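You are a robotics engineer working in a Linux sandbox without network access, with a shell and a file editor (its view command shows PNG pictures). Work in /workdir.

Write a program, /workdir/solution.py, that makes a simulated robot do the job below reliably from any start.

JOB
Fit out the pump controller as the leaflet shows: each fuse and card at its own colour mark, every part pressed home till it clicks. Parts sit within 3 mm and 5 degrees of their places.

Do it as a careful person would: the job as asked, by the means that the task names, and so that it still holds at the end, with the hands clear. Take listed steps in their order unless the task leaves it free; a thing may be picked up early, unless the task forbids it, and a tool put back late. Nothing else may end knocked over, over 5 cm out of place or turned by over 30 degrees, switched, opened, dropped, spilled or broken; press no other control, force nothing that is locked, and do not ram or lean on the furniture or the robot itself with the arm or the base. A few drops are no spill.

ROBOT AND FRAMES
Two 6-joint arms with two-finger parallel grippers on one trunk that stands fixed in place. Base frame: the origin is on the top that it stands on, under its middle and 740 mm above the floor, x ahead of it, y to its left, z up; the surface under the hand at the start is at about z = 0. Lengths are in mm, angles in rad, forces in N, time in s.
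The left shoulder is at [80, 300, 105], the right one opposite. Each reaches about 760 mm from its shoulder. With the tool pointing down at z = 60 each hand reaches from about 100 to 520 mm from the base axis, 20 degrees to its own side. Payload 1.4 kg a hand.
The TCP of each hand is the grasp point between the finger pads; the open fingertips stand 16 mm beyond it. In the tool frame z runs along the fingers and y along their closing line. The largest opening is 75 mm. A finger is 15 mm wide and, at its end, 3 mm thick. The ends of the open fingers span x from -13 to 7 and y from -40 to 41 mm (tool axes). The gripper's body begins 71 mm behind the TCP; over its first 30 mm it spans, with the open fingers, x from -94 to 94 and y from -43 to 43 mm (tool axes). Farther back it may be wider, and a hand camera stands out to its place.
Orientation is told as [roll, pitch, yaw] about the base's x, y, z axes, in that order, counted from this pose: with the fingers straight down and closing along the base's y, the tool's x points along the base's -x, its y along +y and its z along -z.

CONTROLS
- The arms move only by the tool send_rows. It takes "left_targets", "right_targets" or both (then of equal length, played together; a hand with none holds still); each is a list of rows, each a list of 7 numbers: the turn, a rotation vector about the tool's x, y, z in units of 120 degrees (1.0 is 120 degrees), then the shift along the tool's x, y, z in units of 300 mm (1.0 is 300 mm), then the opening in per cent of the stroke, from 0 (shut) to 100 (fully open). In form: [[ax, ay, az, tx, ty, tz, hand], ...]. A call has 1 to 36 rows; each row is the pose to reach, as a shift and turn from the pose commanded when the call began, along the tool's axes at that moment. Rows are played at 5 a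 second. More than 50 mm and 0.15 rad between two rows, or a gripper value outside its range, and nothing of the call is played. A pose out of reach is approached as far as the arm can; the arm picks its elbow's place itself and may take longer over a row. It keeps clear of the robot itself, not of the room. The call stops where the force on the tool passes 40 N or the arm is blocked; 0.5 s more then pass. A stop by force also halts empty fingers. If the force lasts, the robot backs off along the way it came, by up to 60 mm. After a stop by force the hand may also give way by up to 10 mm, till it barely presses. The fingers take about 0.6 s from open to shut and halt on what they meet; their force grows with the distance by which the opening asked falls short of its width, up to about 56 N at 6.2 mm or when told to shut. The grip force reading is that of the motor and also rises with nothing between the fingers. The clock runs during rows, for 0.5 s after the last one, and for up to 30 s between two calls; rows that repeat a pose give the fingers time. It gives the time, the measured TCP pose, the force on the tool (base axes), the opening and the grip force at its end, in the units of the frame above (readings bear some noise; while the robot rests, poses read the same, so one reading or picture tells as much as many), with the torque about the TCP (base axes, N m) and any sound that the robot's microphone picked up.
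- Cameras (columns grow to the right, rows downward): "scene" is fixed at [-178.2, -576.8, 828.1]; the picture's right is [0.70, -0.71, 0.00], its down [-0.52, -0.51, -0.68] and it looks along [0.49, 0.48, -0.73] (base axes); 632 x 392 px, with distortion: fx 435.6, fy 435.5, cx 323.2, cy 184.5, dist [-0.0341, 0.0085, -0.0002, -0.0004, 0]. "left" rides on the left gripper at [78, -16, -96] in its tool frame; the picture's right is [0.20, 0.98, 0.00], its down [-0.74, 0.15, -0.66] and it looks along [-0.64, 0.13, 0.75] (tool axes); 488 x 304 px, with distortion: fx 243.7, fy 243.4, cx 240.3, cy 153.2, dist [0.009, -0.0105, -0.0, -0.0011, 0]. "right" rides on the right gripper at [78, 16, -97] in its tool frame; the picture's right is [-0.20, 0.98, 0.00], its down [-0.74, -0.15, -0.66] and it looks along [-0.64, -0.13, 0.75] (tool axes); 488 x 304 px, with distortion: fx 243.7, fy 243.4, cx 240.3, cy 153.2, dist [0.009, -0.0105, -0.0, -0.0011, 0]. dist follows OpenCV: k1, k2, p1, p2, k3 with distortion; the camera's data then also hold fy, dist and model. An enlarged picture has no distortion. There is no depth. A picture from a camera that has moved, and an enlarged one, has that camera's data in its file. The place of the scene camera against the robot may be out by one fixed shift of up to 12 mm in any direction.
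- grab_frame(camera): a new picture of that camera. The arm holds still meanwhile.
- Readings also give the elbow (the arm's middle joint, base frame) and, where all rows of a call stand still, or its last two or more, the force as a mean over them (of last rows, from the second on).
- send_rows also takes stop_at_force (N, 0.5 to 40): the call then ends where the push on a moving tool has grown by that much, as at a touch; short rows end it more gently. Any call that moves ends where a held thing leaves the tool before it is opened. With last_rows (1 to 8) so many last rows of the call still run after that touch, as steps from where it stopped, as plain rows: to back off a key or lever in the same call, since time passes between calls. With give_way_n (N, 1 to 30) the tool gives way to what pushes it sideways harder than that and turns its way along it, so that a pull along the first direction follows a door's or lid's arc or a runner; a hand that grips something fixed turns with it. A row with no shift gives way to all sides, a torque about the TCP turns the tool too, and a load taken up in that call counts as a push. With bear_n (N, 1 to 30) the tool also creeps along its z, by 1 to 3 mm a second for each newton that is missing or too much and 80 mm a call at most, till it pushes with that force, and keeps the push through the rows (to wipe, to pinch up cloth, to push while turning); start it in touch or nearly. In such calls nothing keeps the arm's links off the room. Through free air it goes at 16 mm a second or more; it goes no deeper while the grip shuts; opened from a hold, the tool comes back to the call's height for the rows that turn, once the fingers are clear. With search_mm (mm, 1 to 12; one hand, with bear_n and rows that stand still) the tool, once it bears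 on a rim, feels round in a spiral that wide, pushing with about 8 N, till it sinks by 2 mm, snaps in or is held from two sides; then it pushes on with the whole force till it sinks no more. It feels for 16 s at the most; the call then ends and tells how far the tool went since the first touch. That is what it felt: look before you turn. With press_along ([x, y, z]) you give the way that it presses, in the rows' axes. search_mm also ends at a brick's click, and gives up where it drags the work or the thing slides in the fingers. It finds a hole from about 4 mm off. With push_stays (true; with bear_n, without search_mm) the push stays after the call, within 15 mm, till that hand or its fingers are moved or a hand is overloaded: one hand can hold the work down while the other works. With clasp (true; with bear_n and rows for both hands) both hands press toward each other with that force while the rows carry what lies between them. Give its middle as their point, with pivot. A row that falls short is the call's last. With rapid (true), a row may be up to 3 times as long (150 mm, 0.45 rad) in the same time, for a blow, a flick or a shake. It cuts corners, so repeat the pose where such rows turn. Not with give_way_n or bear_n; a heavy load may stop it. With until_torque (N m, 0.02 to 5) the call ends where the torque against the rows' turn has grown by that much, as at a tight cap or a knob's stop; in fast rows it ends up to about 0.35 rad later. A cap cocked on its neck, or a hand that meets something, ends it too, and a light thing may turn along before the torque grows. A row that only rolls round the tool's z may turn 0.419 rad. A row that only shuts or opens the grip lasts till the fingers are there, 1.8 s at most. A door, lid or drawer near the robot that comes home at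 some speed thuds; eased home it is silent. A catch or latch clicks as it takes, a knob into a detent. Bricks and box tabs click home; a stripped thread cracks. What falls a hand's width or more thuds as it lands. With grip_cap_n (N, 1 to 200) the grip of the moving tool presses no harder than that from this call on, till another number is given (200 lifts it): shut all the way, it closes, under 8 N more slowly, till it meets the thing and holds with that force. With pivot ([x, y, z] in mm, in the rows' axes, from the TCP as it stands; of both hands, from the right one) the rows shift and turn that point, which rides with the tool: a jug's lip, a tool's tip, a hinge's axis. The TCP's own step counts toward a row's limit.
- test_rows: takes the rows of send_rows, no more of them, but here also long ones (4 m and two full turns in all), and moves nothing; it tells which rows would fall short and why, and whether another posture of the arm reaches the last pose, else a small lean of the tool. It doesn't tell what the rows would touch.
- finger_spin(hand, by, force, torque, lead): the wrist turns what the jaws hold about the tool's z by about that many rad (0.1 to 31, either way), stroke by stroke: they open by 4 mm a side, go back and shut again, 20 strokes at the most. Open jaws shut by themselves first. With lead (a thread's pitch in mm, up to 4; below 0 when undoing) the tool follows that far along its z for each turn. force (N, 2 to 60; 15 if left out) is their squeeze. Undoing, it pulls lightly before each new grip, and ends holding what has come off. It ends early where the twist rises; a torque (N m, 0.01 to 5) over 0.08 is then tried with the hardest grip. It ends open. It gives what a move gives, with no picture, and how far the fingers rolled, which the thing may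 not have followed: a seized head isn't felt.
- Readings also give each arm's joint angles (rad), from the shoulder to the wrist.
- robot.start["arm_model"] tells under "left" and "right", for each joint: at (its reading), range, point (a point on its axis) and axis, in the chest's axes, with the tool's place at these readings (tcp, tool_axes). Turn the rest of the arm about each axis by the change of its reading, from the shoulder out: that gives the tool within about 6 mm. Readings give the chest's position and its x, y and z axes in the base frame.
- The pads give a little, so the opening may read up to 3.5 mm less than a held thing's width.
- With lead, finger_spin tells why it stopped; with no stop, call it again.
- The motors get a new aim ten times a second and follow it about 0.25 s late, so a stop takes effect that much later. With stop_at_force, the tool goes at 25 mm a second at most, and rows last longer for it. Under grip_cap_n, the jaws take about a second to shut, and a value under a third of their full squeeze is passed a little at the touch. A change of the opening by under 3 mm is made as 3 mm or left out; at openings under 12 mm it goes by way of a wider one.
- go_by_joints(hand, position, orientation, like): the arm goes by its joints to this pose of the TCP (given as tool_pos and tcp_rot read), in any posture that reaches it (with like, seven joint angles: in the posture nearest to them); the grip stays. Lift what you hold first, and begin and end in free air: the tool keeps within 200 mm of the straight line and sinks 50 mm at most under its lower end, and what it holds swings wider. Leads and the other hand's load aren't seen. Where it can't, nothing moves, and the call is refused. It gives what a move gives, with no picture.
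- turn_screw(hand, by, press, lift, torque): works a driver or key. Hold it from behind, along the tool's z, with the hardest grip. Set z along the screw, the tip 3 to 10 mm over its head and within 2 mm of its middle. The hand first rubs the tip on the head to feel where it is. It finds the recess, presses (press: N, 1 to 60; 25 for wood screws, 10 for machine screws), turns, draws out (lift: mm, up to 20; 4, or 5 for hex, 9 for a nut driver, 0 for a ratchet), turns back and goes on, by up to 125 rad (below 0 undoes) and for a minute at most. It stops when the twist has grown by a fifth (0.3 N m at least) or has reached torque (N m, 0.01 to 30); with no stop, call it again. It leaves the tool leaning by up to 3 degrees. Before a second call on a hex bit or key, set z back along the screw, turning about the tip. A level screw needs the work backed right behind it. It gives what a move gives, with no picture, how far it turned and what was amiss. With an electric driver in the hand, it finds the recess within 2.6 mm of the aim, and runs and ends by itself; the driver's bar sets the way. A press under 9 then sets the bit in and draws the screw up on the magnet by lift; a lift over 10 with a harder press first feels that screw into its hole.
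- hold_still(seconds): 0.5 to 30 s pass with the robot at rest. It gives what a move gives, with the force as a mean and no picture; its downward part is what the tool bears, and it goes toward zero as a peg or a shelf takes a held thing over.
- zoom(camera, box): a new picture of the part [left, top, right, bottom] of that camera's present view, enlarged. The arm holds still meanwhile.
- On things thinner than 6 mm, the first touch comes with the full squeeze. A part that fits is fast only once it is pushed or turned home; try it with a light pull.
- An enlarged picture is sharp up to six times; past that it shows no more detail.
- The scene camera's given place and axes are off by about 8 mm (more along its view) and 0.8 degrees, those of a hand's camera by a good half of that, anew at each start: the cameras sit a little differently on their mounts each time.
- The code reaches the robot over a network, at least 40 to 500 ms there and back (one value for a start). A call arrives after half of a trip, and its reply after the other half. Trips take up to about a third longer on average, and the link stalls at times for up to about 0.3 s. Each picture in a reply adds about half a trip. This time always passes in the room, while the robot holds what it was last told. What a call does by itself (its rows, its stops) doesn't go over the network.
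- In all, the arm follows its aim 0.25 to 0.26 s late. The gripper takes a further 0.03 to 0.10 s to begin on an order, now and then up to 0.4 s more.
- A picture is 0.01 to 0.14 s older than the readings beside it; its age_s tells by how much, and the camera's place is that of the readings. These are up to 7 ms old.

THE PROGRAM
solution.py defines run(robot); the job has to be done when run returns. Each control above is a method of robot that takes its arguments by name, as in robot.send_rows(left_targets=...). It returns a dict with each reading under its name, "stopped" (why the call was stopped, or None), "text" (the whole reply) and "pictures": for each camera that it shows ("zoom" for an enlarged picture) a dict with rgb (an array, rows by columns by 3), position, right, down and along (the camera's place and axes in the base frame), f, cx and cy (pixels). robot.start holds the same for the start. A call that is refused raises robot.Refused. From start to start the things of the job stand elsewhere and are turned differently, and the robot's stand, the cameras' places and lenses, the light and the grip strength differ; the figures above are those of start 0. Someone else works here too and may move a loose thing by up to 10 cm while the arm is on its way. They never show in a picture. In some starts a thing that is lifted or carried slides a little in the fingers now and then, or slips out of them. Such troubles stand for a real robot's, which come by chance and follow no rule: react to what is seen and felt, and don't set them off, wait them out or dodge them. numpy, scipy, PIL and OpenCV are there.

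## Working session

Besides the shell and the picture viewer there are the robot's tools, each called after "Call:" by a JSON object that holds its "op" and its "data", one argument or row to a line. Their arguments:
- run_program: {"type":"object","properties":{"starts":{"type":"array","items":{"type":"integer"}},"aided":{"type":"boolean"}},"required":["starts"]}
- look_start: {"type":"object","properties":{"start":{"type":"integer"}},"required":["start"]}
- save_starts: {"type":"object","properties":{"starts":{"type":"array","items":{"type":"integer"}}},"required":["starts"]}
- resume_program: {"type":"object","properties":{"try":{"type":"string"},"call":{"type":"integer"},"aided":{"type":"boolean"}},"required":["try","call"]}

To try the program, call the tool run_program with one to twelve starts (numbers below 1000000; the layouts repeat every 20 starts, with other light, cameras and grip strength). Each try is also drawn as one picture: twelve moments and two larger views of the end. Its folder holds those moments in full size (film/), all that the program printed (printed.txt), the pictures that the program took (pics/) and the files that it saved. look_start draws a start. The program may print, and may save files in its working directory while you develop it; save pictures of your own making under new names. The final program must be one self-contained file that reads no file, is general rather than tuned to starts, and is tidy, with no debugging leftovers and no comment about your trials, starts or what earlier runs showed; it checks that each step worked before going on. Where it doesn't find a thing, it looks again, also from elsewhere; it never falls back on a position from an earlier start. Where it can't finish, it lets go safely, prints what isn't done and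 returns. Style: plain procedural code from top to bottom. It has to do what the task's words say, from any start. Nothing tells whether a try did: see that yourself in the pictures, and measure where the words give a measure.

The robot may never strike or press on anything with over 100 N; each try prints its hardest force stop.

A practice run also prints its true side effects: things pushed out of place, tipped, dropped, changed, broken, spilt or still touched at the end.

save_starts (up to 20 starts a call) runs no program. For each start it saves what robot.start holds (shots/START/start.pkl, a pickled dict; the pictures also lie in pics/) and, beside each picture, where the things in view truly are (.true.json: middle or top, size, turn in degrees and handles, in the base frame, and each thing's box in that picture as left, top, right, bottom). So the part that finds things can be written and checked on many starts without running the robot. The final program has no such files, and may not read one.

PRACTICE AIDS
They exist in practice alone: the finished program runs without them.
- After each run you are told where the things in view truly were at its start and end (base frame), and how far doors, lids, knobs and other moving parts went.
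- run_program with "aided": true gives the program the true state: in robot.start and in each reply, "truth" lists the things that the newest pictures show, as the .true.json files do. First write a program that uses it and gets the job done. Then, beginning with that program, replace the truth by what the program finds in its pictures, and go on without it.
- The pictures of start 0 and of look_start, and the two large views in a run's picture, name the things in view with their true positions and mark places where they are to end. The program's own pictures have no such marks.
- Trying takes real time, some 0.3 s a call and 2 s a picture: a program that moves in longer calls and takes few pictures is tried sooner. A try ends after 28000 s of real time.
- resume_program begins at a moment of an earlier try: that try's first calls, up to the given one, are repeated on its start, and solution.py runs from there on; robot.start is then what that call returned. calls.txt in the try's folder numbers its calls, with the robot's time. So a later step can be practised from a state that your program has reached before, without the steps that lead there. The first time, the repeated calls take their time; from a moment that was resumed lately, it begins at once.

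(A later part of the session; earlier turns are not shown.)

```bash
cd /workdir && cat src/f_arm.py src/g_space.py src/h_move.py
```

```text
# ---------------------------------------------------------------- the arm's kinematics
# Joint angles here: bearing, shoulder, elbow and wrist pitch, wrist swing and roll; all zero for an arm stretched ahead.

SIDES = {"left": 1, "right": -1}
SHOULDER_OUT, SHOULDER_UP, UPPER_ARM, FOREARM, WRIST = 20.0, 105.0, 264.0, 252.2, 74.1
WRIST_IN_TOOL = np.array([-44.0, 0, -166.2])
TIP = np.array([0, 0, 16.0])


def spun(axis, angle):
    R = np.zeros(np.shape(angle) + (3, 3))
    a, b = (axis + 1) % 3, (axis + 2) % 3
    R[..., axis, axis] = 1
    R[..., a, a] = R[..., b, b] = np.cos(angle)
    R[..., b, a], R[..., a, b] = np.sin(angle), -np.sin(angle)
    return R


def linkage(q):
    """Points on the joints, their axes and the tool's pose, from the arm's foot. Takes one posture or many."""
    q = np.moveaxis(q, -1, 0)
    plane = spun(2, q[0])
    upper, fore, link = (plane @ spun(1, pitch) for pitch in np.cumsum(q[1:4], 0))
    shoulder = plane @ (SHOULDER_OUT, 0, SHOULDER_UP)
    elbow = shoulder + UPPER_ARM * upper[..., 0]
    wrist = elbow + FOREARM * fore[..., 0]
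    centre = wrist + WRIST * link[..., 0]
    T = np.zeros(q.shape[1:] + (4, 4))
    T[..., :3, :3] = link @ spun(1, np.pi / 2) @ spun(0, q[4]) @ spun(2, q[5])
    T[..., :3, 3], T[..., 3, 3] = centre - T[..., :3, :3] @ WRIST_IN_TOOL, 1
    axes = plane[..., 2], plane[..., 1], plane[..., 1], plane[..., 1], -link[..., 2], T[..., :3, 2]
    return np.stack([shoulder * EZ, shoulder, elbow, wrist, centre, centre], -2), np.stack(axes, -2), T


def forward(q):
    return linkage(q)[2]


def backward(T):
    """The joint angles for tool poses, elbow up; out of reach, the elbow comes out straight."""
    centre = T[..., :3, 3] + T[..., :3, :3] @ WRIST_IN_TOOL
    bearing = np.arctan2(centre[..., 1], centre[..., 0])
    R = spun(2, -bearing) @ T[..., :3, :3]
    pitch = np.arctan2(-R[..., 2, 2], R[..., 0, 2])
    pitch += 2 * np.pi * (pitch < -2)
    R = spun(1, -pitch - np.pi / 2) @ R
    out = np.hypot(centre[..., 0], centre[..., 1]) - WRIST * np.cos(pitch) - SHOULDER_OUT
    up = centre[..., 2] + WRIST * np.sin(pitch) - SHOULDER_UP
    elbow = np.arccos(np.clip((out ** 2 + up ** 2 - UPPER_ARM ** 2 - FOREARM ** 2) / (2 * UPPER_ARM * FOREARM), -1, 1))
    shoulder = -np.arctan2(up, out) - np.arctan2(FOREARM * np.sin(elbow), UPPER_ARM + FOREARM * np.cos(elbow))
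    shoulder -= 2 * np.pi * (shoulder > 1)
    swing, roll = np.arctan2(-R[..., 1, 2], R[..., 2, 2]), np.arctan2(-R[..., 0, 1], R[..., 0, 0])
    return np.stack([bearing, shoulder, elbow, pitch - shoulder - elbow, swing, roll], -1)


def gravity_torques(q):
    """The torques (N m) that the weights of the wrist and the hand put on the joints."""
    points, axes, T = linkage(q)
    masses = (((points[..., 1, :] + points[..., 2, :]) / 2, 1.0, 2), ((points[..., 2, :] + points[..., 3, :]) / 2, 0.8, 3),
              (points[..., 4, :], 0.75, 4), (T[..., :3, :] @ (-40, 0, -85, 1), 0.7, 6))
    return sum((np.cross(place[..., None, :] - points, -9.81e-3 * mass * EZ) * axes).sum(-1) * (np.arange(6) < moved_by)
               for place, mass, moved_by in masses)


# ---------------------------------------------------------------- what the readings really mean
# A Kalman filter per arm learns, from its camera's pictures: the foot's place (0:6), joint offsets (6:12), sag under
# the arm's weight (12:18), the camera's mount (18:24) and what is left over near the present posture (24:30).

FIRST_DOUBT = np.r_[np.array([0.6, 0.6, 1.5]) * DEG, 20, 20, 4, np.array([0.7, 0.7, 0.7, 2.5, 2.5, 2.5]) * DEG,
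                    np.array([0.001, 0.05, 0.05, 0.6, 0.4, 0.001]) * DEG, [0.5 * DEG] * 3, [5] * 3, [0.15 * DEG] * 3, [0.4] * 3]
LEFT_OVER = slice(24, 30)


def read_pose(reply, name):
    return pose(Rotation.from_euler("xyz", reply[name + "_tcp_rot"]).as_matrix() @ DOWN, reply[name + "_tool_pos"])


def camera_pose(picture):
    axes = Rotation.from_matrix(np.array([picture["right"], picture["down"], picture["along"]]).T).as_matrix()
    return pose(axes, picture["position"])


def new_arm(name, start, stand):
    foot = shift(60, 300 * SIDES[name], 0)
    arm = dict(name=name, foot=foot, base=stand @ foot, state=np.zeros(30), doubt=np.diag(FIRST_DOUBT ** 2),
               mount=inverse(read_pose(start, name)) @ camera_pose(start["pictures"][name]),
               opening=start[name + "_width"], part=None, hues=[], fixes=0)
    take_reading(arm, start)
    arm["fixed_at"] = arm["q"]
    return arm


def take_reading(arm, reply):
    arm.update(q=backward(inverse(arm["foot"]) @ read_pose(reply, arm["name"])), width=reply[arm["name"] + "_width"])


def nearness(arm, q):
    return np.exp(-0.5 * np.sum((q - arm["fixed_at"]) ** 2, -1) / 0.45 ** 2)


def base_pose(arm, state):
    return arm["base"] @ pose(turn(state[:3]), state[3:6])


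def tool_pose(arm, q=None, state=None):
    q, state = arm["q"] if q is None else q, arm["state"] if state is None else state
    T = base_pose(arm, state) @ forward(q + state[6:12] + state[12:18] * gravity_torques(q))
    return nudge(T, state[LEFT_OVER] * nearness(arm, q), TIP) if q.ndim == 1 else T


def mount_pose(arm, state=None):
    return nudge(np.eye(4), (arm["state"] if state is None else state)[18:24], TIP) @ arm["mount"]


def posture(arm, T):
    """The joint readings at which the tool truly has these poses."""
    state = arm["state"]
    true = backward(inverse(base_pose(arm, state)) @ T)
    q = true - state[6:12] - state[12:18] * gravity_torques(true - state[6:12])
    return q + true - backward(inverse(base_pose(arm, state)) @ tool_pose(arm, q)) if q.ndim == 1 else q


def forget(arm):
    """Let the local remainder fade with the way that the arm has gone."""
    keep = np.ones(30)
    keep[LEFT_OVER] = 0.985 * nearness(arm, arm["q"])
    arm["state"], arm["fixed_at"] = arm["state"] * keep, arm["q"]
    arm["doubt"] = arm["doubt"] * np.outer(keep, keep) + np.diag((1 - keep ** 2) * FIRST_DOUBT ** 2)


def sensitivity(arm, seen, pivot):
    """A pose that depends on the filter's state, and how it moves with that state."""
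    T = seen(arm["state"])
    moves = inverse(T) @ np.array([seen(arm["state"] + step) for step in np.diag(FIRST_DOUBT * 1e-3)])
    return T, np.c_[turn_vector(moves), moves[:, :3] @ np.r_[pivot, 1] - pivot].T / (FIRST_DOUBT * 1e-3)


def learn(arm, seen, pivot, fit):
    """Take in a pose that was fitted with the filter's own forecast as its prior."""
    for last in (False, False, True):
        T, H = sensitivity(arm, seen, pivot)
        prior = np.linalg.inv(H @ arm["doubt"] @ H.T)
        gain = arm["doubt"] @ H.T @ prior
        arm["state"] = arm["state"] + gain @ departure(T, fit["T"], pivot)
        if last:
            arm["doubt"] = arm["doubt"] - gain @ (np.linalg.inv(prior) - np.linalg.inv(prior + fit["info"])) @ gain.T
# ---------------------------------------------------------------- the hand's shape

FINGER_DEPTH = np.array([-16, -14.5, -8, 0, 8, 16, 25, 34, 43, 51, 60])
FINGER_BACK = np.array([-3.9, -5.5, -11.4, -17.9, -25.1, -32.6, -41.9, -54, -68, -91.5, -94])
FINGER_THICK = np.array([1.7, 2.95, 3.83, 5.13, 6.1, 8.14, 11.7, 15.2, 19, 21, 23])
HAND_BOXES = np.array([((-94, -43, -81), (9, 43, -59)), ((-91, -28, -140), (-16, 28, -81)), ((-16, -30, -125), (98, 30, -88))], float)
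FULL_OPENING = 75.0


def finger_section(z):
    """Back edge, front edge and thickness of a finger at a height along the tool."""
    return np.interp(-z, FINGER_DEPTH, FINGER_BACK), 7 + (16 - z) / 25, np.interp(-z, FINGER_DEPTH, FINGER_THICK)


def signed(*excess):
    return np.sqrt(sum(np.maximum(e, 0) ** 2 for e in excess)) + np.minimum(functools.reduce(np.maximum, excess), 0)


def box_gap(points, low, high):
    return signed(*np.moveaxis(np.maximum(low - points, points - high), -1, 0))


def finger_gap(points, shut, wide):
    """Distance from points in the tool's frame to the room that the fingers sweep between two openings."""
    x, y, z = points[..., 0], np.abs(points[..., 1]), points[..., 2]
    back, front, thick = finger_section(z)
    return signed(np.maximum(z - 16, -60 - z), np.maximum((back - x) * 0.75, x - front), np.maximum(shut / 2 - y, y - wide / 2 - thick))


def hand_gap(points, shut, wide):
    return functools.reduce(np.minimum, [box_gap(points, *box) for box in HAND_BOXES], finger_gap(points, shut, wide))


def hand_skin():
    """Points on the shut hand, and the way that each goes as it opens."""
    points = []
    for z, count in ((16, 4), (12, 3), (7, 3), (1, 4), (-7, 3), (-16, 4), (-28, 4), (-40, 4), (-51, 4)):
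        back, front, thick = finger_section(z)
        points += [(x, side * y, z, side) for x in np.linspace(back, front, count) for y in (0, thick) for side in (-1, 1)]
    for (low, high), counts in zip(HAND_BOXES, ((4, 3, 2), (2, 2, 2), (3, 2, 2))):
        points += [point + (0,) for point in itertools.product(*map(np.linspace, low, high, counts))]
    points = np.array(points, np.float32)
    return points[:, :3], points[:, 3:] * EY.astype(np.float32)


HAND_SKIN, HAND_SPREAD = hand_skin()


def hand_points(width):
    return HAND_SKIN + HAND_SPREAD * np.asarray(width, np.float32)[..., None, None] / 2


@functools.lru_cache(None)
def hand_mask(width, margin):
    """The hand as boxes that hide what lies behind them."""
    rows = [("hidden", HAND_BOXES[0, 0] - margin, HAND_BOXES[0, 1] + margin)]
    heights = 16, 14, 11, 8, 4, 0, -4, -8, -12, -16, -21, -26, -31, -36, -42, -48, -60
    for top, bottom in zip(heights, heights[1:]):
        back, front, thick = finger_section(bottom)
        inner = width / 2 - min(margin, 0.2 + margin / 2)
        rows += [("hidden", (back - margin, inner, bottom), (front + margin, width / 2 + thick + margin, top + margin)),
                 ("hidden", (back - margin, -width / 2 - thick - margin, bottom), (front + margin, -inner, top + margin))]
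    return solid(rows)


# ---------------------------------------------------------------- room to move

LOWEST = np.array([-2.0, -3.05, 0.2, -1.28, -1.4, -2.04])
HIGHEST = np.array([2.0, 0.3, 2.75, 1.765, 1.4, 2.04])
BALL_RADII = np.array([52, 45, 40, 40, 52, 46, 40, 40, 40, 46, 46, 36, 38, 32, 26, 28, 28, 28, 28, 30, 20])
HAND_BALLS = np.array([(-44, 0, -125), (-50, 0, -95), (80, 0, -107), (25, 0, -105), (-72, 22, -65), (-72, -22, -65),
                       (-12, 22, -65), (-12, -22, -65), (-22, 0, -28), (-4, 0, 0)], float)
SHELF = np.array([(58, 435, 335), (430, 1100, 500)], float)
TRAVEL_HEIGHT = 76.0


def joint_room(q):
    return np.minimum(q - LOWEST, HIGHEST - q).min(-1)


def balls(arm, q):
    """The middles of balls that cover the arm, from its foot to its fingertips."""
    points, axes, T = linkage(q + arm["state"][6:12])
    foot, shoulder, elbow, wrist, centre = np.moveaxis(points, -2, 0)[:5]
    along = unit(wrist - elbow)
    corner = elbow + 14 * along + 58 * np.cross(along, axes[..., 2, :])
    links = [foot * 0.45, shoulder] + [shoulder + (elbow - shoulder) * share for share in (0.33, 0.66, 1)]
    links += [corner + (wrist - corner) * share for share in (0, 0.25, 0.5, 0.75, 1)] + [centre - 22 * axes[..., 4, :]]
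    return apply(base_pose(arm, arm["state"]), np.concatenate([np.stack(links, -2), apply(T, HAND_BALLS)], -2))


def room_gap(arm, q):
    """How far the arm stays from walls, shelf, leaflet, the camera stand and its own foot."""
    middles = balls(arm, q)
    x, y, z = np.moveaxis(middles, -1, 0)
    leaflet = signed((222 + 0.41 * z - x) * 0.925, np.abs(y) - 235, z - 300)
    gaps = functools.reduce(np.minimum, [415 - x, y + 695, leaflet, box_gap(middles, *SHELF)]) - BALL_RADII
    stand = apply(arm["base"] @ inverse(arm["foot"]), np.linspace((-10, 20, 20), (-169, 18, 569), 7))
    pole = np.linalg.norm(middles[..., None, :] - stand, axis=-1).min(-1) - 50 - BALL_RADII
    own = np.linalg.norm(middles[..., 11:, None, :] - middles[..., None, :4, :], axis=-1) - BALL_RADII[11:, None] - BALL_RADII[:4]
    return functools.reduce(np.minimum, [gaps.min(-1), pole.min(-1), own.min((-1, -2)) + 12, (z - BALL_RADII)[..., 4:12].min(-1) - 50])


def arms_gap(arm, q, other, other_q):
    """How far two arms stay apart, leaving out hand against hand."""
    gaps = np.linalg.norm(balls(arm, q)[..., None, :] - balls(other, other_q)[..., None, :, :], axis=-1) - BALL_RADII[:, None] - BALL_RADII
    gaps[..., 12:, 12:] = 1e3
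    return gaps.min((-1, -2))


def load_points(arm):
    """Points on the hand and on what it holds, in the tool's frame."""
    points = hand_points(max(arm["width"], arm["opening"]))
    return points if arm["part"] is None else np.r_[points, apply(arm["in_hand"], arm["part"]["model"]["skin"])]


def path_gap(arm, other, path):
    """For each posture: the least distance to the room and to the other arm, less what is wanted there."""
    T, other_T = tool_pose(arm, path), tool_pose(other)
    gaps = np.minimum(room_gap(arm, path) - 6, arms_gap(arm, path, other, other["q"]) - 8)
    for i in np.flatnonzero(np.linalg.norm(T[:, :3, 3] - other_T[:3, 3], axis=1) < 330):
        between = inverse(other_T) @ T[i]
        gaps[i] = min(gaps[i], hand_gap(apply(between, load_points(arm)), 0, other["width"]).min() - 8,
                      hand_gap(apply(inverse(between), load_points(other)), 0, arm["width"]).min() - 8)
    return gaps


def lowest_point(arm, T):
    return (T[..., 2, :3] @ load_points(arm).T).min(-1) + T[..., 2, 3]


def spread(corners, step=0.06):
    """Postures along straight lines between the given ones."""
    legs = [np.linspace(a, b, int(np.abs(b - a).max() / step) + 2)[1:] for a, b in zip(corners, corners[1:])]
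    return np.concatenate([corners[:1]] + legs)


def raised(arm, q):
    """A posture above the given one, high enough to travel; far out, the tool has to lean and draw in for that."""
    T = tool_pose(arm, q)
    if lowest_point(arm, T) >= TRAVEL_HEIGHT:
        return q
    out = unit((T[:3, 3] - arm["base"][:3, 3]) * (1, 1, 0))
    for lean, inward in itertools.product(range(0, 50, 6), (0, 25)):
        high = shift(-inward * out) @ about(apply(T, TIP), lean * DEG * np.cross(out, EZ)) @ T
        above = posture(arm, shift(0, 0, TRAVEL_HEIGHT + 3 - lowest_point(arm, high)) @ high)
        if joint_room(above) > 0:
            break
    return np.clip(above, LOWEST, HIGHEST)


def tucked(bearing, roll=0.0):
    return np.array([bearing, -1.95, 1.9, 1.55, 0, roll])


def route(arm, other, goal):
    """A free way to a posture, or None."""
    first, last = raised(arm, arm["q"]), raised(arm, goal)
    middle, up = (first + last) / 2, np.array([0, -0.2, -0.05, 0, 0, 0])
    detours = [[], [middle + up * 0.5], [middle + up * 1.2], [tucked(middle[0], middle[5])], [last + up], [first + up],
               [tucked(first[0], first[5]), tucked(last[0], last[5])]]
    chance = np.random.default_rng(0)
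    detours += [[end + chance.normal(0, scatter, 6) * (1, 0.6, 0.6, 1, 1, 1) for end in ends]
                for scatter in np.linspace(0.15, 0.6, 40) for ends in ((middle,), (first, last))]
    allowed = min(0, path_gap(arm, other, np.array([arm["q"], first, last, goal])).min() - 1)
    if path_gap(arm, other, np.array([last, goal])).min() < -6:
        return None
    for detour in detours:
        if all(joint_room(via) > 0 for via in detour):
            path = spread([first] + detour + [last])
            if lowest_point(arm, tool_pose(arm, path)).min() > TRAVEL_HEIGHT - 4 and path_gap(arm, other, path).min() > allowed:
                return spread([arm["q"], first] + detour + [last, goal], 0.02)
    return None
# ---------------------------------------------------------------- moving

def other_arm(job, arm):
    return job["arms"]["right" if arm["name"] == "left" else "left"]


def send(job, arm, steps, opening=None, **options):
    """Play poses that are given in the tool's present axes."""
    if opening is not None:
        arm["opening"] = float(np.clip(opening, 0, FULL_OPENING))
    steps = np.array(steps)
    rows = np.c_[turn_vector(steps) / (120 * DEG), steps[:, :3, 3] / 300, np.full(len(steps), arm["opening"] * 100 / FULL_OPENING)]
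    reply = job["robot"].send_rows(**{arm["name"] + "_targets": rows.tolist()}, **options)
    for each in job["arms"].values():
        take_reading(each, reply)
    return reply


def follow(job, arm, path, opening=None, pace=1.0):
    """Run through closely spaced postures, easing in and out. Returns why it stopped, if it did."""
    poses = forward(path)
    steps = inverse(poses[:-1]) @ poses[1:]
    cost = np.maximum(np.linalg.norm(steps[:, :3, 3], axis=1) / 44, np.linalg.norm(turn_vector(steps), axis=1) / 0.132) / pace
    clock = np.r_[0, np.cumsum(cost + 1e-6)]
    strides = np.r_[0.5, np.ones(int(np.ceil(max(clock[-1] - 1.3, 0)))), 0.55, 0.25]
    moments = np.cumsum(strides) * clock[-1] / strides.sum()
    poses = forward(np.stack([np.interp(moments, clock, angles) for angles in path.T], 1))
    origin = forward(arm["q"])
    for chunk in np.array_split(poses, (len(poses) - 1) // 36 + 1):
        reply = send(job, arm, inverse(origin) @ chunk, opening)
        origin = chunk[-1]
        if reply["stopped"]:
            return reply["stopped"]
    return None


def travel(job, arm, goal, opening=None):
    """Go to a posture over everything on the bench; the other arm makes way if it has to."""
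    other = other_arm(job, arm)
    for _ in range(3):
        path = route(arm, other, goal)
        if path is None and other["part"] is None and park(job, other):
            path = route(arm, other, goal)
        if path is None:
            return False
        if not follow(job, arm, path, opening):
            return True
    return False


def park(job, arm):
    for bearing in (0.3, 0, -0.3, 0.7):
        goal = tucked(bearing * SIDES[arm["name"]])
        if np.abs(goal - arm["q"]).max() < 0.05:
            return True
        path = route(arm, other_arm(job, arm), goal)
        if path is not None:
            return not follow(job, arm, path)
    return False


def line(start, end, count):
    step = inverse(start) @ end
    spin, tip = turn_vector(step), apply(step, TIP) - TIP
    return np.array([nudge(start, np.r_[spin, tip] * share, TIP) for share in np.linspace(0, 1, count)])


def glide(job, arm, T, opening=None, pace=0.3):
    """Move the fingertips straight to a pose."""
    path = np.array([posture(arm, step) for step in line(tool_pose(arm), T, 7)])
    return follow(job, arm, np.clip(path, LOWEST - 0.012, HIGHEST + 0.012), opening, pace)


def steal_up(job, arm, T, way, within, tries=4, point=TIP):
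    """Bring the tool to a pose along a direction. Each joint takes a short run-up, so that its friction always lags alike."""
    for _ in range(tries):
        goal = posture(arm, T)
        run = goal - posture(arm, shift(-5 * way) @ T)
        run = np.sign(run) * np.maximum(np.abs(run), RUN_UP)
        send(job, arm, inverse(forward(arm["q"])) @ forward(goal - run * np.array(SHARES)[:, None]))
        distance, angle = gap(tool_pose(arm), T, point)
        note("steal", departure(T, tool_pose(arm), point) / ([DEG] * 3 + [1] * 3), (arm["q"] - goal) * 1e3)
        if np.hypot(distance, angle * 0.5) < within or distance > 10:
            break
    return distance


RUN_UP, SHARES = 0.014, (1, 1, 0.6, 0.3, 0.1, 0)
```

```bash
cd /workdir && cat src/i_look.py src/j_grasp.py
```

```text
# ---------------------------------------------------------------- taking pictures

HAND_PICTURE = np.array([488.0, 304.0])
LINK_MASKS = (solid(block("hidden", 0, 0, 84, 210, 0, 8) + block("hidden", 8, 0, 104, 90, 0, 140)),
              solid(block("hidden", 132, 0, 360, 104, -50, 50)), solid(block("hidden", 126, 0, 350, 104, -50, 105)),
              solid([("hidden", (-115, -50, -290), (0, 50, -81))]), solid([("hidden", HAND_BOXES[2, 0], HAND_BOXES[2, 1])]))
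STAND_MASK = solid(block("hidden", -15, 20, 120, 120, 0, 90))


def view_of(picture):
    image = cv2.GaussianBlur(picture["rgb"].astype(np.float32) / 255, (0, 0), 0.7)
    return dict(rgb=picture["rgb"], image=image, f=picture["f"], c=np.array([picture["cx"], picture["cy"]]))


def set_camera(view, camera):
    view.update(camera=camera, up=camera[2, :3])


def robot_masks(job, arm, margin):
    """The robot's own body, as it may show in this arm's camera."""
    things = [(STAND_MASK, arm["base"] @ inverse(arm["foot"]))]
    for each in job["arms"].values():
        base, T = base_pose(each, each["state"]), tool_pose(each)
        q = each["q"] + each["state"][6:12]
        points = linkage(q)[0]
        things += [(LINK_MASKS[0], base), (hand_mask(round(each["width"] * 2) / 2, margin if each is arm else 4), T)]
        things += [(LINK_MASKS[i], base @ pose(spun(2, q[0]) @ spun(1, q[1:i + 1].sum()), points[i])) for i in (1, 2)[:2 - (each is arm)]]
        things += [(mask, T) for mask in LINK_MASKS[3:] if each is not arm]
    return things


def part_pose(job, part):
    for arm in job["arms"].values():
        if arm["part"] is part:
            return tool_pose(arm) @ arm["in_hand"]
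    return part["T"]


def other_parts(job, but=None):
    return [(part["model"], part_pose(job, part)) for part in job["parts"] if part is not but and part["T"] is not None]


def finger_line(view, T, width):
    """Points on the fingers' contours that the hand's camera sees."""
    eye, points, ways = inverse(T)[:3, 3], [], []
    z = -FINGER_DEPTH[:8]
    back, front, thick = finger_section(z)
    for side in (-1, 1):
        runs = [np.c_[front, side * (width / 2 + thick), z][1:], np.array([(7, side * (width / 2 + y), 16) for y in (0.3, 1.4)])]
        if width > 10 and width / 2 - side * eye[1] > 8:
            runs.append(np.c_[np.r_[5, back], side * (width / 2 + 2.33 * np.maximum(-np.r_[16, z], 0) / 34), np.r_[16, z]][::-1])
        for run in runs:
            for a, b in zip(run, run[1:]):
                points += [a + (b - a) * share for share in (0.15, 0.38, 0.62, 0.85)]
                ways += [unit(b - a) * side] * 4
    points = np.array(points)
    pixels = project(view, apply(T, points))
    across = unit(project(view, apply(T, points + 0.1 * np.array(ways))) - pixels)[:, ::-1] * (1, -1)
    return dict(points=points, pixels=pixels, across=across, change=np.full(points.shape, 0.35))


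def measure_mount(job, arm):
    """Find where the camera sits on the hand, from the fingertips at three openings."""
    shots = []
    for opening in (75, 42, 15):
        send(job, arm, [np.eye(4)] * 3, opening)
        shots.append((view_of(job["robot"].zoom(camera=arm["name"], box=[120, 60, 370, 216])["pictures"]["zoom"]), arm["width"]))

    def seen(state):
        return inverse(mount_pose(arm, state))

    anchor, H = sensitivity(arm, seen, TIP)
    offsets, contrast = np.array(list(itertools.product(np.arange(-14, 14.1, 1.4), repeat=3))), 0
    for view, width in shots:
        contour = finger_line(view, anchor, width)
        light = np.log(cv2.GaussianBlur(view["image"], (0, 0), 1.5).max(2) + 0.05)
        pixels = project(view, apply(anchor, contour["points"] + offsets[:, None]))
        step = sample(light, pixels + contour["across"] * 4) - sample(light, pixels - contour["across"] * 4)
        contrast = contrast + np.clip(step, -0.5, 0.5).sum((1, 2))
    T, prior = anchor @ shift(offsets[contrast.argmax()]), np.linalg.inv(H @ arm["doubt"] @ H.T)
    for reach in (6, 4, 3, 2, 2):
        contours = [finger_line(view, T, width) for view, width in shots]
        rows = np.concatenate([edge_rows(view, T, contour, TIP) for (view, _), contour in zip(shots, contours)])
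        offset, clear = np.concatenate([match_edges(view, contour, reach) for (view, _), contour in zip(shots, contours)], 1)
        step, info = robust_step(rows, offset, clear ** 2, reach, prior, departure(anchor, T, TIP))
        T = nudge(T, step, TIP)
    support = np.mean(clear * np.exp(-0.5 * (offset - rows @ step) ** 2))
    note("mount", arm["name"], support, departure(anchor, T, TIP))
    if support > 0.35:
        learn(arm, seen, TIP, dict(T=T, info=info))
    return support > 0.35


def locate(job, arm, view):
    """Fit the kit to a picture and teach the arm's filter with it."""
    def seen(state):
        return inverse(tool_pose(arm, state=state) @ mount_pose(arm, state))

    forget(arm)
    pivot = apply(tool_pose(arm), TIP)
    anchor, H = sensitivity(arm, seen, pivot)
    doubt = H @ arm["doubt"] @ H.T
    set_camera(view, inverse(anchor))
    others = placed(robot_masks(job, arm, 1.5) + other_parts(job), view["camera"])
    blur = view["f"] * (np.sqrt(np.trace(doubt[:3, :3])) + np.sqrt(np.trace(doubt[3:, 3:])) / 200)
    T, reach = anchor, int(np.clip(2 * blur, 3, 12))
    if blur > 6 and view["f"] < 300:
        T = inverse(best_turn(view, [(KIT, anchor)] + others, min(13, 2 * blur / view["f"] / DEG))) @ anchor
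    reaches = [r for r in (12, 9, 6, 4) if r <= reach] + [3, 2, 2]
    fit = fit_edges([(view, np.eye(4), others)], KIT, T, np.linalg.inv(doubt), reaches, pivot, anchor)
    step = departure(anchor, fit["T"], pivot)
    good = fit["support"] > 0.36 and fit["count"] > (25 if arm["fixes"] else 300) and step @ np.linalg.solve(doubt, step) < 150
    note("fix", arm["name"], good, fit["support"], fit["count"], blur, step[:3] / DEG, step[3:])
    if good:
        learn(arm, seen, pivot, fit)
        arm["fixes"] += 1
    set_camera(view, inverse(seen(arm["state"])))
    return good


def balance(arm, view, things):
    """Take the camera's colour cast out of a picture; the mat tells the cast."""
    if len(arm["hues"]) < 9 and view["fixed"]:
        pixels = pixel_grid(view, 9)
        pixels = pixels[cast(view, placed(things, view["camera"]), pixels)["colour"] == MAT]
        if len(pixels) > 100:
            hue = np.median(sample(view["image"], pixels[:, None])[:, 0], 0) / ALBEDO[MAT]
            arm["hues"].append(hue / hue.mean())
    if arm["hues"]:
        view["image"] = view["image"] / np.median(arm["hues"], 0).astype(np.float32)


def photograph(job, arm, place=None, span=None, subject=None, fix=True):
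    """A picture by a hand's camera, whole or enlarged round a place, ready for finding parts in it."""
    size, middle = HAND_PICTURE, HAND_PICTURE / 2
    if place is not None:
        lens, spot = job["lenses"][arm["name"]], apply(inverse(tool_pose(arm) @ mount_pose(arm)), place)
        size = HAND_PICTURE * np.clip(span * lens["f"] / max(spot[2], 30) / HAND_PICTURE[1], 1 / 6, 1)
        middle = np.clip(project(lens, spot), size / 2, HAND_PICTURE - size / 2)
    view = view_of(job["robot"].zoom(camera=arm["name"], box=np.r_[middle - size / 2, middle + size / 2].tolist())["pictures"]["zoom"])
    set_camera(view, tool_pose(arm) @ mount_pose(arm))
    view["fixed"] = fix and locate(job, arm, view)
    view["robot"] = robot_masks(job, arm, 1.5 if place is None else 0.6)
    view["things"] = [(KIT, np.eye(4))] + view["robot"] + other_parts(job, subject)
    balance(arm, view, view["things"])
    background(view, view["things"])
    return view


def find_kit(start):
    """The robot's frame in the kit's frame, roughly, from the scene camera."""
    picture = start["pictures"]["scene"]
    camera = camera_pose(picture)
    K = np.array([[picture["f"], 0, picture["cx"]], [0, picture.get("fy", picture["f"]), picture["cy"]], [0, 0, 1]])
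    image = cv2.undistort(picture["rgb"], K, np.array(picture.get("dist", np.zeros(5)), float))
    view = view_of(dict(picture, rgb=image))
    x, y = np.meshgrid(np.arange(-116, 206, 8.0), np.arange(-380, 381, 8.0))
    above = dict(f=2000.0, c=np.zeros(2), up=-EZ)
    hit = cast(above, [(KIT, pose(DOWN, (0, 0, 2000)))], np.c_[-x.ravel(), y.ravel()])
    points, wanted = np.c_[x.ravel(), y.ravel(), 2000 - hit["depth"]], tones(shaded(above, hit))
    tone = tones(cv2.GaussianBlur(view["image"], (0, 0), 1.0))
    tone -= np.median(tone.reshape(-1, 3), 0) - tones(ALBEDO[TABLE] * 0.85)
    best = np.array([330.0, 0, 0])
    for spans, counts, skip in (((80, 440, 0.2), (9, 45, 5), 5), ((14, 14, 0.06), (8, 8, 7), 1)):
        places = best + np.array(list(itertools.product(*map(np.linspace, np.negative(spans), spans, counts))))
        kits = inverse(camera) @ np.array([pose(turn(yaw * EZ), (a, b, 0)) for a, b, yaw in places])
        seen = sample(tone, project(view, apply(kits, points[::skip])))
        bare = np.exp(-0.5 * ((seen - tones(ALBEDO[TABLE]))[..., :2] ** 2).sum(2))
        best = places[(np.exp(-0.25 * ((seen - wanted[::skip]) ** 2).sum(2)) - bare).sum(1).argmax()]
    return inverse(pose(turn(best[2] * EZ), (best[0], best[1], 0)))


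def in_sight(job, arm, cameras, points):
    """For each camera pose and point: pixels per mm on the bench there, or 0 where the shut fingers or the frame hide it."""
    lens = job["lenses"][arm["name"]]
    local = apply(inverse(cameras), points)
    u, v = np.moveaxis(project(lens, local), -1, 0)
    tip = project(lens, apply(inverse(mount_pose(arm)), TIP))
    free = (u > 25) & (u < 463) & (v > 22) & (v < 250) & (v < tip[1] - 25 + 1.1 * np.abs(u - tip[0])) & (local[..., 2] > 60)
    distance = np.linalg.norm(local, axis=-1)
    return free * lens["f"] / distance * (cameras[..., 2, 3, None] / distance) ** 1.5


def lookouts(job, arm, count, heights):
    """Random postures from which the camera looks down on the bench."""
    chance = job["chance"]
    q = chance.uniform((-1.5, -2.5, 0.6, 0.2, -1.1, -1.95), (1.5, -0.6, 2.5, 1.72, 1.1, 1.95), (count, 6))
    T = tool_pose(arm, q)
    cameras = T @ mount_pose(arm)
    keep = (cameras[:, 2, 3] > heights[0]) & (cameras[:, 2, 3] < heights[1]) & (cameras[:, 2, 2] < -0.7)
    keep[keep] = lowest_point(arm, T[keep]) > TRAVEL_HEIGHT + (10 if arm["fixes"] else 40)
    other = other_arm(job, arm)
    keep[keep] = np.minimum(room_gap(arm, q[keep]), arms_gap(arm, q[keep], other, tucked(0.3 * SIDES[other["name"]])) - 40) > 25
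    return q[keep], cameras[keep]


def first_fix(job, arm):
    """Look at the backplane till the arm knows where it is."""
    board = np.array(list(itertools.product(range(-90, 91, 30), range(-240, 241, 40), [20])), float)
    q, cameras = lookouts(job, arm, 30000, (220, 320))
    worth = in_sight(job, arm, cameras, board).sum(1)
    for _ in range(8):
        best = worth.argmax()
        if travel(job, arm, q[best], 0):
            photograph(job, arm)
        worth = worth * (1 - 0.5 * np.exp(-np.sum((q - q[best]) ** 2, 1)))
        if arm["fixes"] >= 3:
            return True
    return arm["fixes"] > 0


def sweep(job, spots, times):
    """Pictures that show each spot on the bench so many times, as far as the arms can."""
    options = [(arm, *lookouts(job, arm, 40000, (150, 260))) for arm in job["arms"].values()]
    quality = np.clip((np.concatenate([in_sight(job, arm, cameras, spots) for arm, _, cameras in options]) - 0.45) / 0.55, 0, 1)
    choices = [(arm, each) for arm, q, _ in options for each in q]
    wanted, chosen, views = np.full(len(spots), float(times)), [], []
    while len(chosen) < 30:
        gain = np.minimum(quality, wanted).sum(1)
        best = gain.argmax()
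        if gain[best] < max(0.012 * len(spots), 0.2):
            break
        chosen.append(choices[best])
        wanted = np.maximum(wanted - quality[best], 0)
        quality[[arm is choices[best][0] and np.abs(q - choices[best][1]).max() < 0.3 for arm, q in choices]] = 0
    for arm in job["arms"].values():
        stops = [q for owner, q in chosen if owner is arm]
        if stops:
            park(job, other_arm(job, arm))
        while stops:
            q = stops.pop(int(np.argmin([np.linalg.norm(stop - arm["q"]) for stop in stops])))
            if travel(job, arm, q, 0):
                views.append(photograph(job, arm))
    return views


def viewpoint(job, place, taken, arms=None):
    """An arm and a posture for a close look at a place, from another side than the lines of sight taken before."""
    ways = np.array([turn(bearing * DEG * EZ) @ turn(slope * DEG * EY) @ -EZ for slope in (12, 30, 48) for bearing in range(0, 360, 30)])
    axes = np.array([facing(way) @ turn(spin * DEG * EZ) @ turn(-0.3 * EX) for way in ways for spin in range(0, 360, 20)])
    ways, best = np.repeat(ways, 18, 0), None
    for arm, distance in itertools.product(arms or job["arms"].values(), (200, 260)):
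        cameras = np.tile(np.eye(4), (len(axes), 1, 1))
        cameras[:, :3, :3], cameras[:, :3, 3] = axes, place - distance * ways
        T = cameras @ inverse(mount_pose(arm))
        q = posture(arm, T)
        cost = np.abs(q - arm["q"]).max(1) * 0.3 + 2 * (1 + ways[:, 2]) + distance / 100
        cost += sum(4 * np.exp(-np.sum((ways - way) ** 2, 1) / 0.5) for way in taken)
        cost[(joint_room(q) < 0.03) | (lowest_point(arm, T) < TRAVEL_HEIGHT - 12) | (room_gap(arm, q) < 12)] = np.inf
        if np.isfinite(cost.min()) and (best is None or cost.min() < best[0]):
            best = cost.min(), arm, q[cost.argmin()], ways[cost.argmin()]
    return best and best[1:]


def close_look(job, place, span, taken, subject=None):
    """An enlarged picture of a place; its line of sight is added to those taken."""
    found = viewpoint(job, place, taken)
    if found is None:
        return None
    arm, q, way = found
    taken.append(way)
    return photograph(job, arm, place, span, subject) if travel(job, arm, q, 0) else None


def new_job(robot):
    start = robot.start
    stand = find_kit(start)
    lenses = {name: dict(f=start["pictures"][name]["f"], c=np.array([start["pictures"][name][key] for key in ("cx", "cy")])) for name in SIDES}
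    return dict(robot=robot, arms={name: new_arm(name, start, stand) for name in SIDES}, lenses=lenses, chance=np.random.default_rng(1),
                parts=[dict(name=name, model=MODELS[name], T=None) for name in ORDER])


def calibrate(job):
    for arm in job["arms"].values():
        park(job, arm)
    for arm in job["arms"].values():
        for _ in range(3):
            if measure_mount(job, arm):
                break
            travel(job, arm, job["chance"].permutation(lookouts(job, arm, 5000, (180, 260))[0])[0])
        if not first_fix(job, arm):
            return False
        park(job, arm)
    return True


def bench_spots():
    spots = np.array(list(itertools.product(range(-225, 206, 30), range(-515, 486, 30), [15])), float)
    return spots[(np.abs(spots[:, 0]) > 70) | (np.abs(spots[:, 1]) > 130)]
# ---------------------------------------------------------------- ways to hold a part
# A grasp is the tool's pose in the part's frame, with the width between the pads and a measure of how firm it is.

def section(model, axis, step):
    """Points across a part, where it begins and ends there along an axis, and whether those faces may be gripped."""
    lo, hi = model["lo"][model["hard"]], model["hi"][model["hard"]]
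    sturdy = (lo[:, 2] >= 0) | (model["kind"] == "plug")
    counts = np.where(np.arange(3) == axis, 1, np.round(model["size"] / step)).astype(int)
    ticks = [middle + ((np.arange(n) + 0.5) / n - 0.5) * size for middle, size, n in zip(model["middle"], model["size"], counts)]
    points = np.stack(np.meshgrid(*ticks), -1).reshape(-1, 3) * (np.arange(3) != axis)
    swell = np.maximum(step - (hi - lo), 0) / 2
    inside = np.delete((points[:, None] > lo - swell) & (points[:, None] < hi + swell), axis, 2).all(2)
    begin, end = np.where(inside, lo[:, axis], 1e3), np.where(inside, hi[:, axis], -1e3)
    keep = inside.any(1)
    return points[keep], begin.min(1)[keep], end.max(1)[keep], (sturdy[begin.argmin(1)] & sturdy[end.argmax(1)])[keep]


@functools.lru_cache(None)
def grasps(name):
    model, found = MODELS[name], []
    step = max(0.8, model["size"].max() / 45)
    for axis in range(3):
        points, begin, end, sturdy = section(model, axis, step)
        for sign, angle in itertools.product((-1, 1), range(0, 360, 15)):
            closing = np.eye(3)[axis] * sign
            ahead = turn(closing * angle * DEG) @ np.eye(3)[axis - 1]
            axes = np.array([np.cross(closing, ahead), closing, ahead]).T
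            x, _, z = (points @ axes).T
            sideways = np.linspace(x.min() - 1, x.max() + 1, 9) - 1
            depths = z.min() - 16 + np.arange(3.4, min(np.ptp(z) + 5, 25), 0.7 if np.ptp(z) < 8 else 1.5)
            tools = np.array(list(itertools.product(sideways, [0], depths)))
            dx, dz = x - tools[:, :1], z - tools[:, 2:]
            back, front, _ = finger_section(dz)
            inside = np.minimum(np.minimum((dx - back) * 0.75, front - dx), 16 - dz)
            low = np.where(inside > -1.2, begin, 1e3).min(1, keepdims=True)
            high = np.where(inside > -1.2, end, -1e3).max(1, keepdims=True)
            touch = (inside > 0.7) & (dz > -3) & sturdy & (begin < low + 0.45) & (end > high - 0.45)
            area = touch.sum(1) * step ** 2
            for i in np.flatnonzero(area > 14):
                across = np.eye(3)[axis] * (low[i, 0] + high[i, 0]) / 2
                found.append((pose(axes, axes @ tools[i] + across), high[i, 0] - low[i, 0], area[i], points[touch[i]].mean(0) + across))
    T, width, area, contact = (np.array(column, np.float32) for column in zip(*found))
    lever = np.linalg.norm(contact - model["middle"], axis=1) / np.linalg.norm(model["size"])
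    return dict(T=T, width=width, contact=contact, firm=np.minimum(area / 70, 1) ** 0.5 * (1 - 0.4 * lever))


def some(table, chosen):
    return {key: column[chosen] for key, column in table.items()}


RELIEF_SPAN = 130
HAND_DISTANCE = np.linalg.norm(HAND_SKIN * (1, 0, 1) - TIP, axis=1)


def relief(things, place):
    """The heights round a place on a 1 mm grid, in layers that are widened by 0, 1, 2 ... mm."""
    far, side = 20000.0, 2 * RELIEF_SPAN + 1
    camera = pose(DOWN, (place[0], place[1], far))
    x, y = np.mgrid[-RELIEF_SPAN:RELIEF_SPAN + 1, -RELIEF_SPAN:RELIEF_SPAN + 1].reshape(2, -1)
    hits = [cast(dict(f=far, c=np.zeros(2)), placed(things, camera), chunk) for chunk in np.array_split(np.c_[-x, y] * 1.0, 12)]
    layers = [np.maximum(far - np.concatenate([hit["depth"] for hit in hits]), 0).reshape(side, side).astype(np.float32)]
    for radius in range(22):
        layers.append(cv2.dilate(layers[-1], cv2.getStructuringElement((cv2.MORPH_RECT, cv2.MORPH_CROSS)[radius % 3 > 0], (3, 3))))
    return dict(layers=np.array(layers), corner=np.asarray(place[:2]) - RELIEF_SPAN)


def elbow_room(heights, tools, shut, wide):
    """For tool poses: by how many mm (up to 5) the hand may stray sideways as it comes in and shuts; -1 if it collides."""
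    room = np.full(len(tools), 5)
    extra = np.clip((HAND_DISTANCE - 15) * 0.17, 0, 17).astype(int)
    lift = 0.2 + 0.07 * np.maximum(HAND_DISTANCE - 8, 0)
    for width, back in ((wide, 0), (shut, 0), ((shut + wide) / 2, 0), (wide, 9), (wide, 22)):
        live = np.flatnonzero(room >= 0)
        points = apply(tools[live], hand_points(width[live]) - back * EZ)
        i, j = np.moveaxis(np.clip(points[..., :2] - heights["corner"] + 0.5, 0, 2 * RELIEF_SPAN).astype(int), -1, 0)
        above = points[..., 2] - lift
        free = sum((above > heights["layers"][extra + radius, i, j]).all(1).astype(int) for radius in range(6))
        room[live] = np.minimum(room[live], free - 1)
    return room
```

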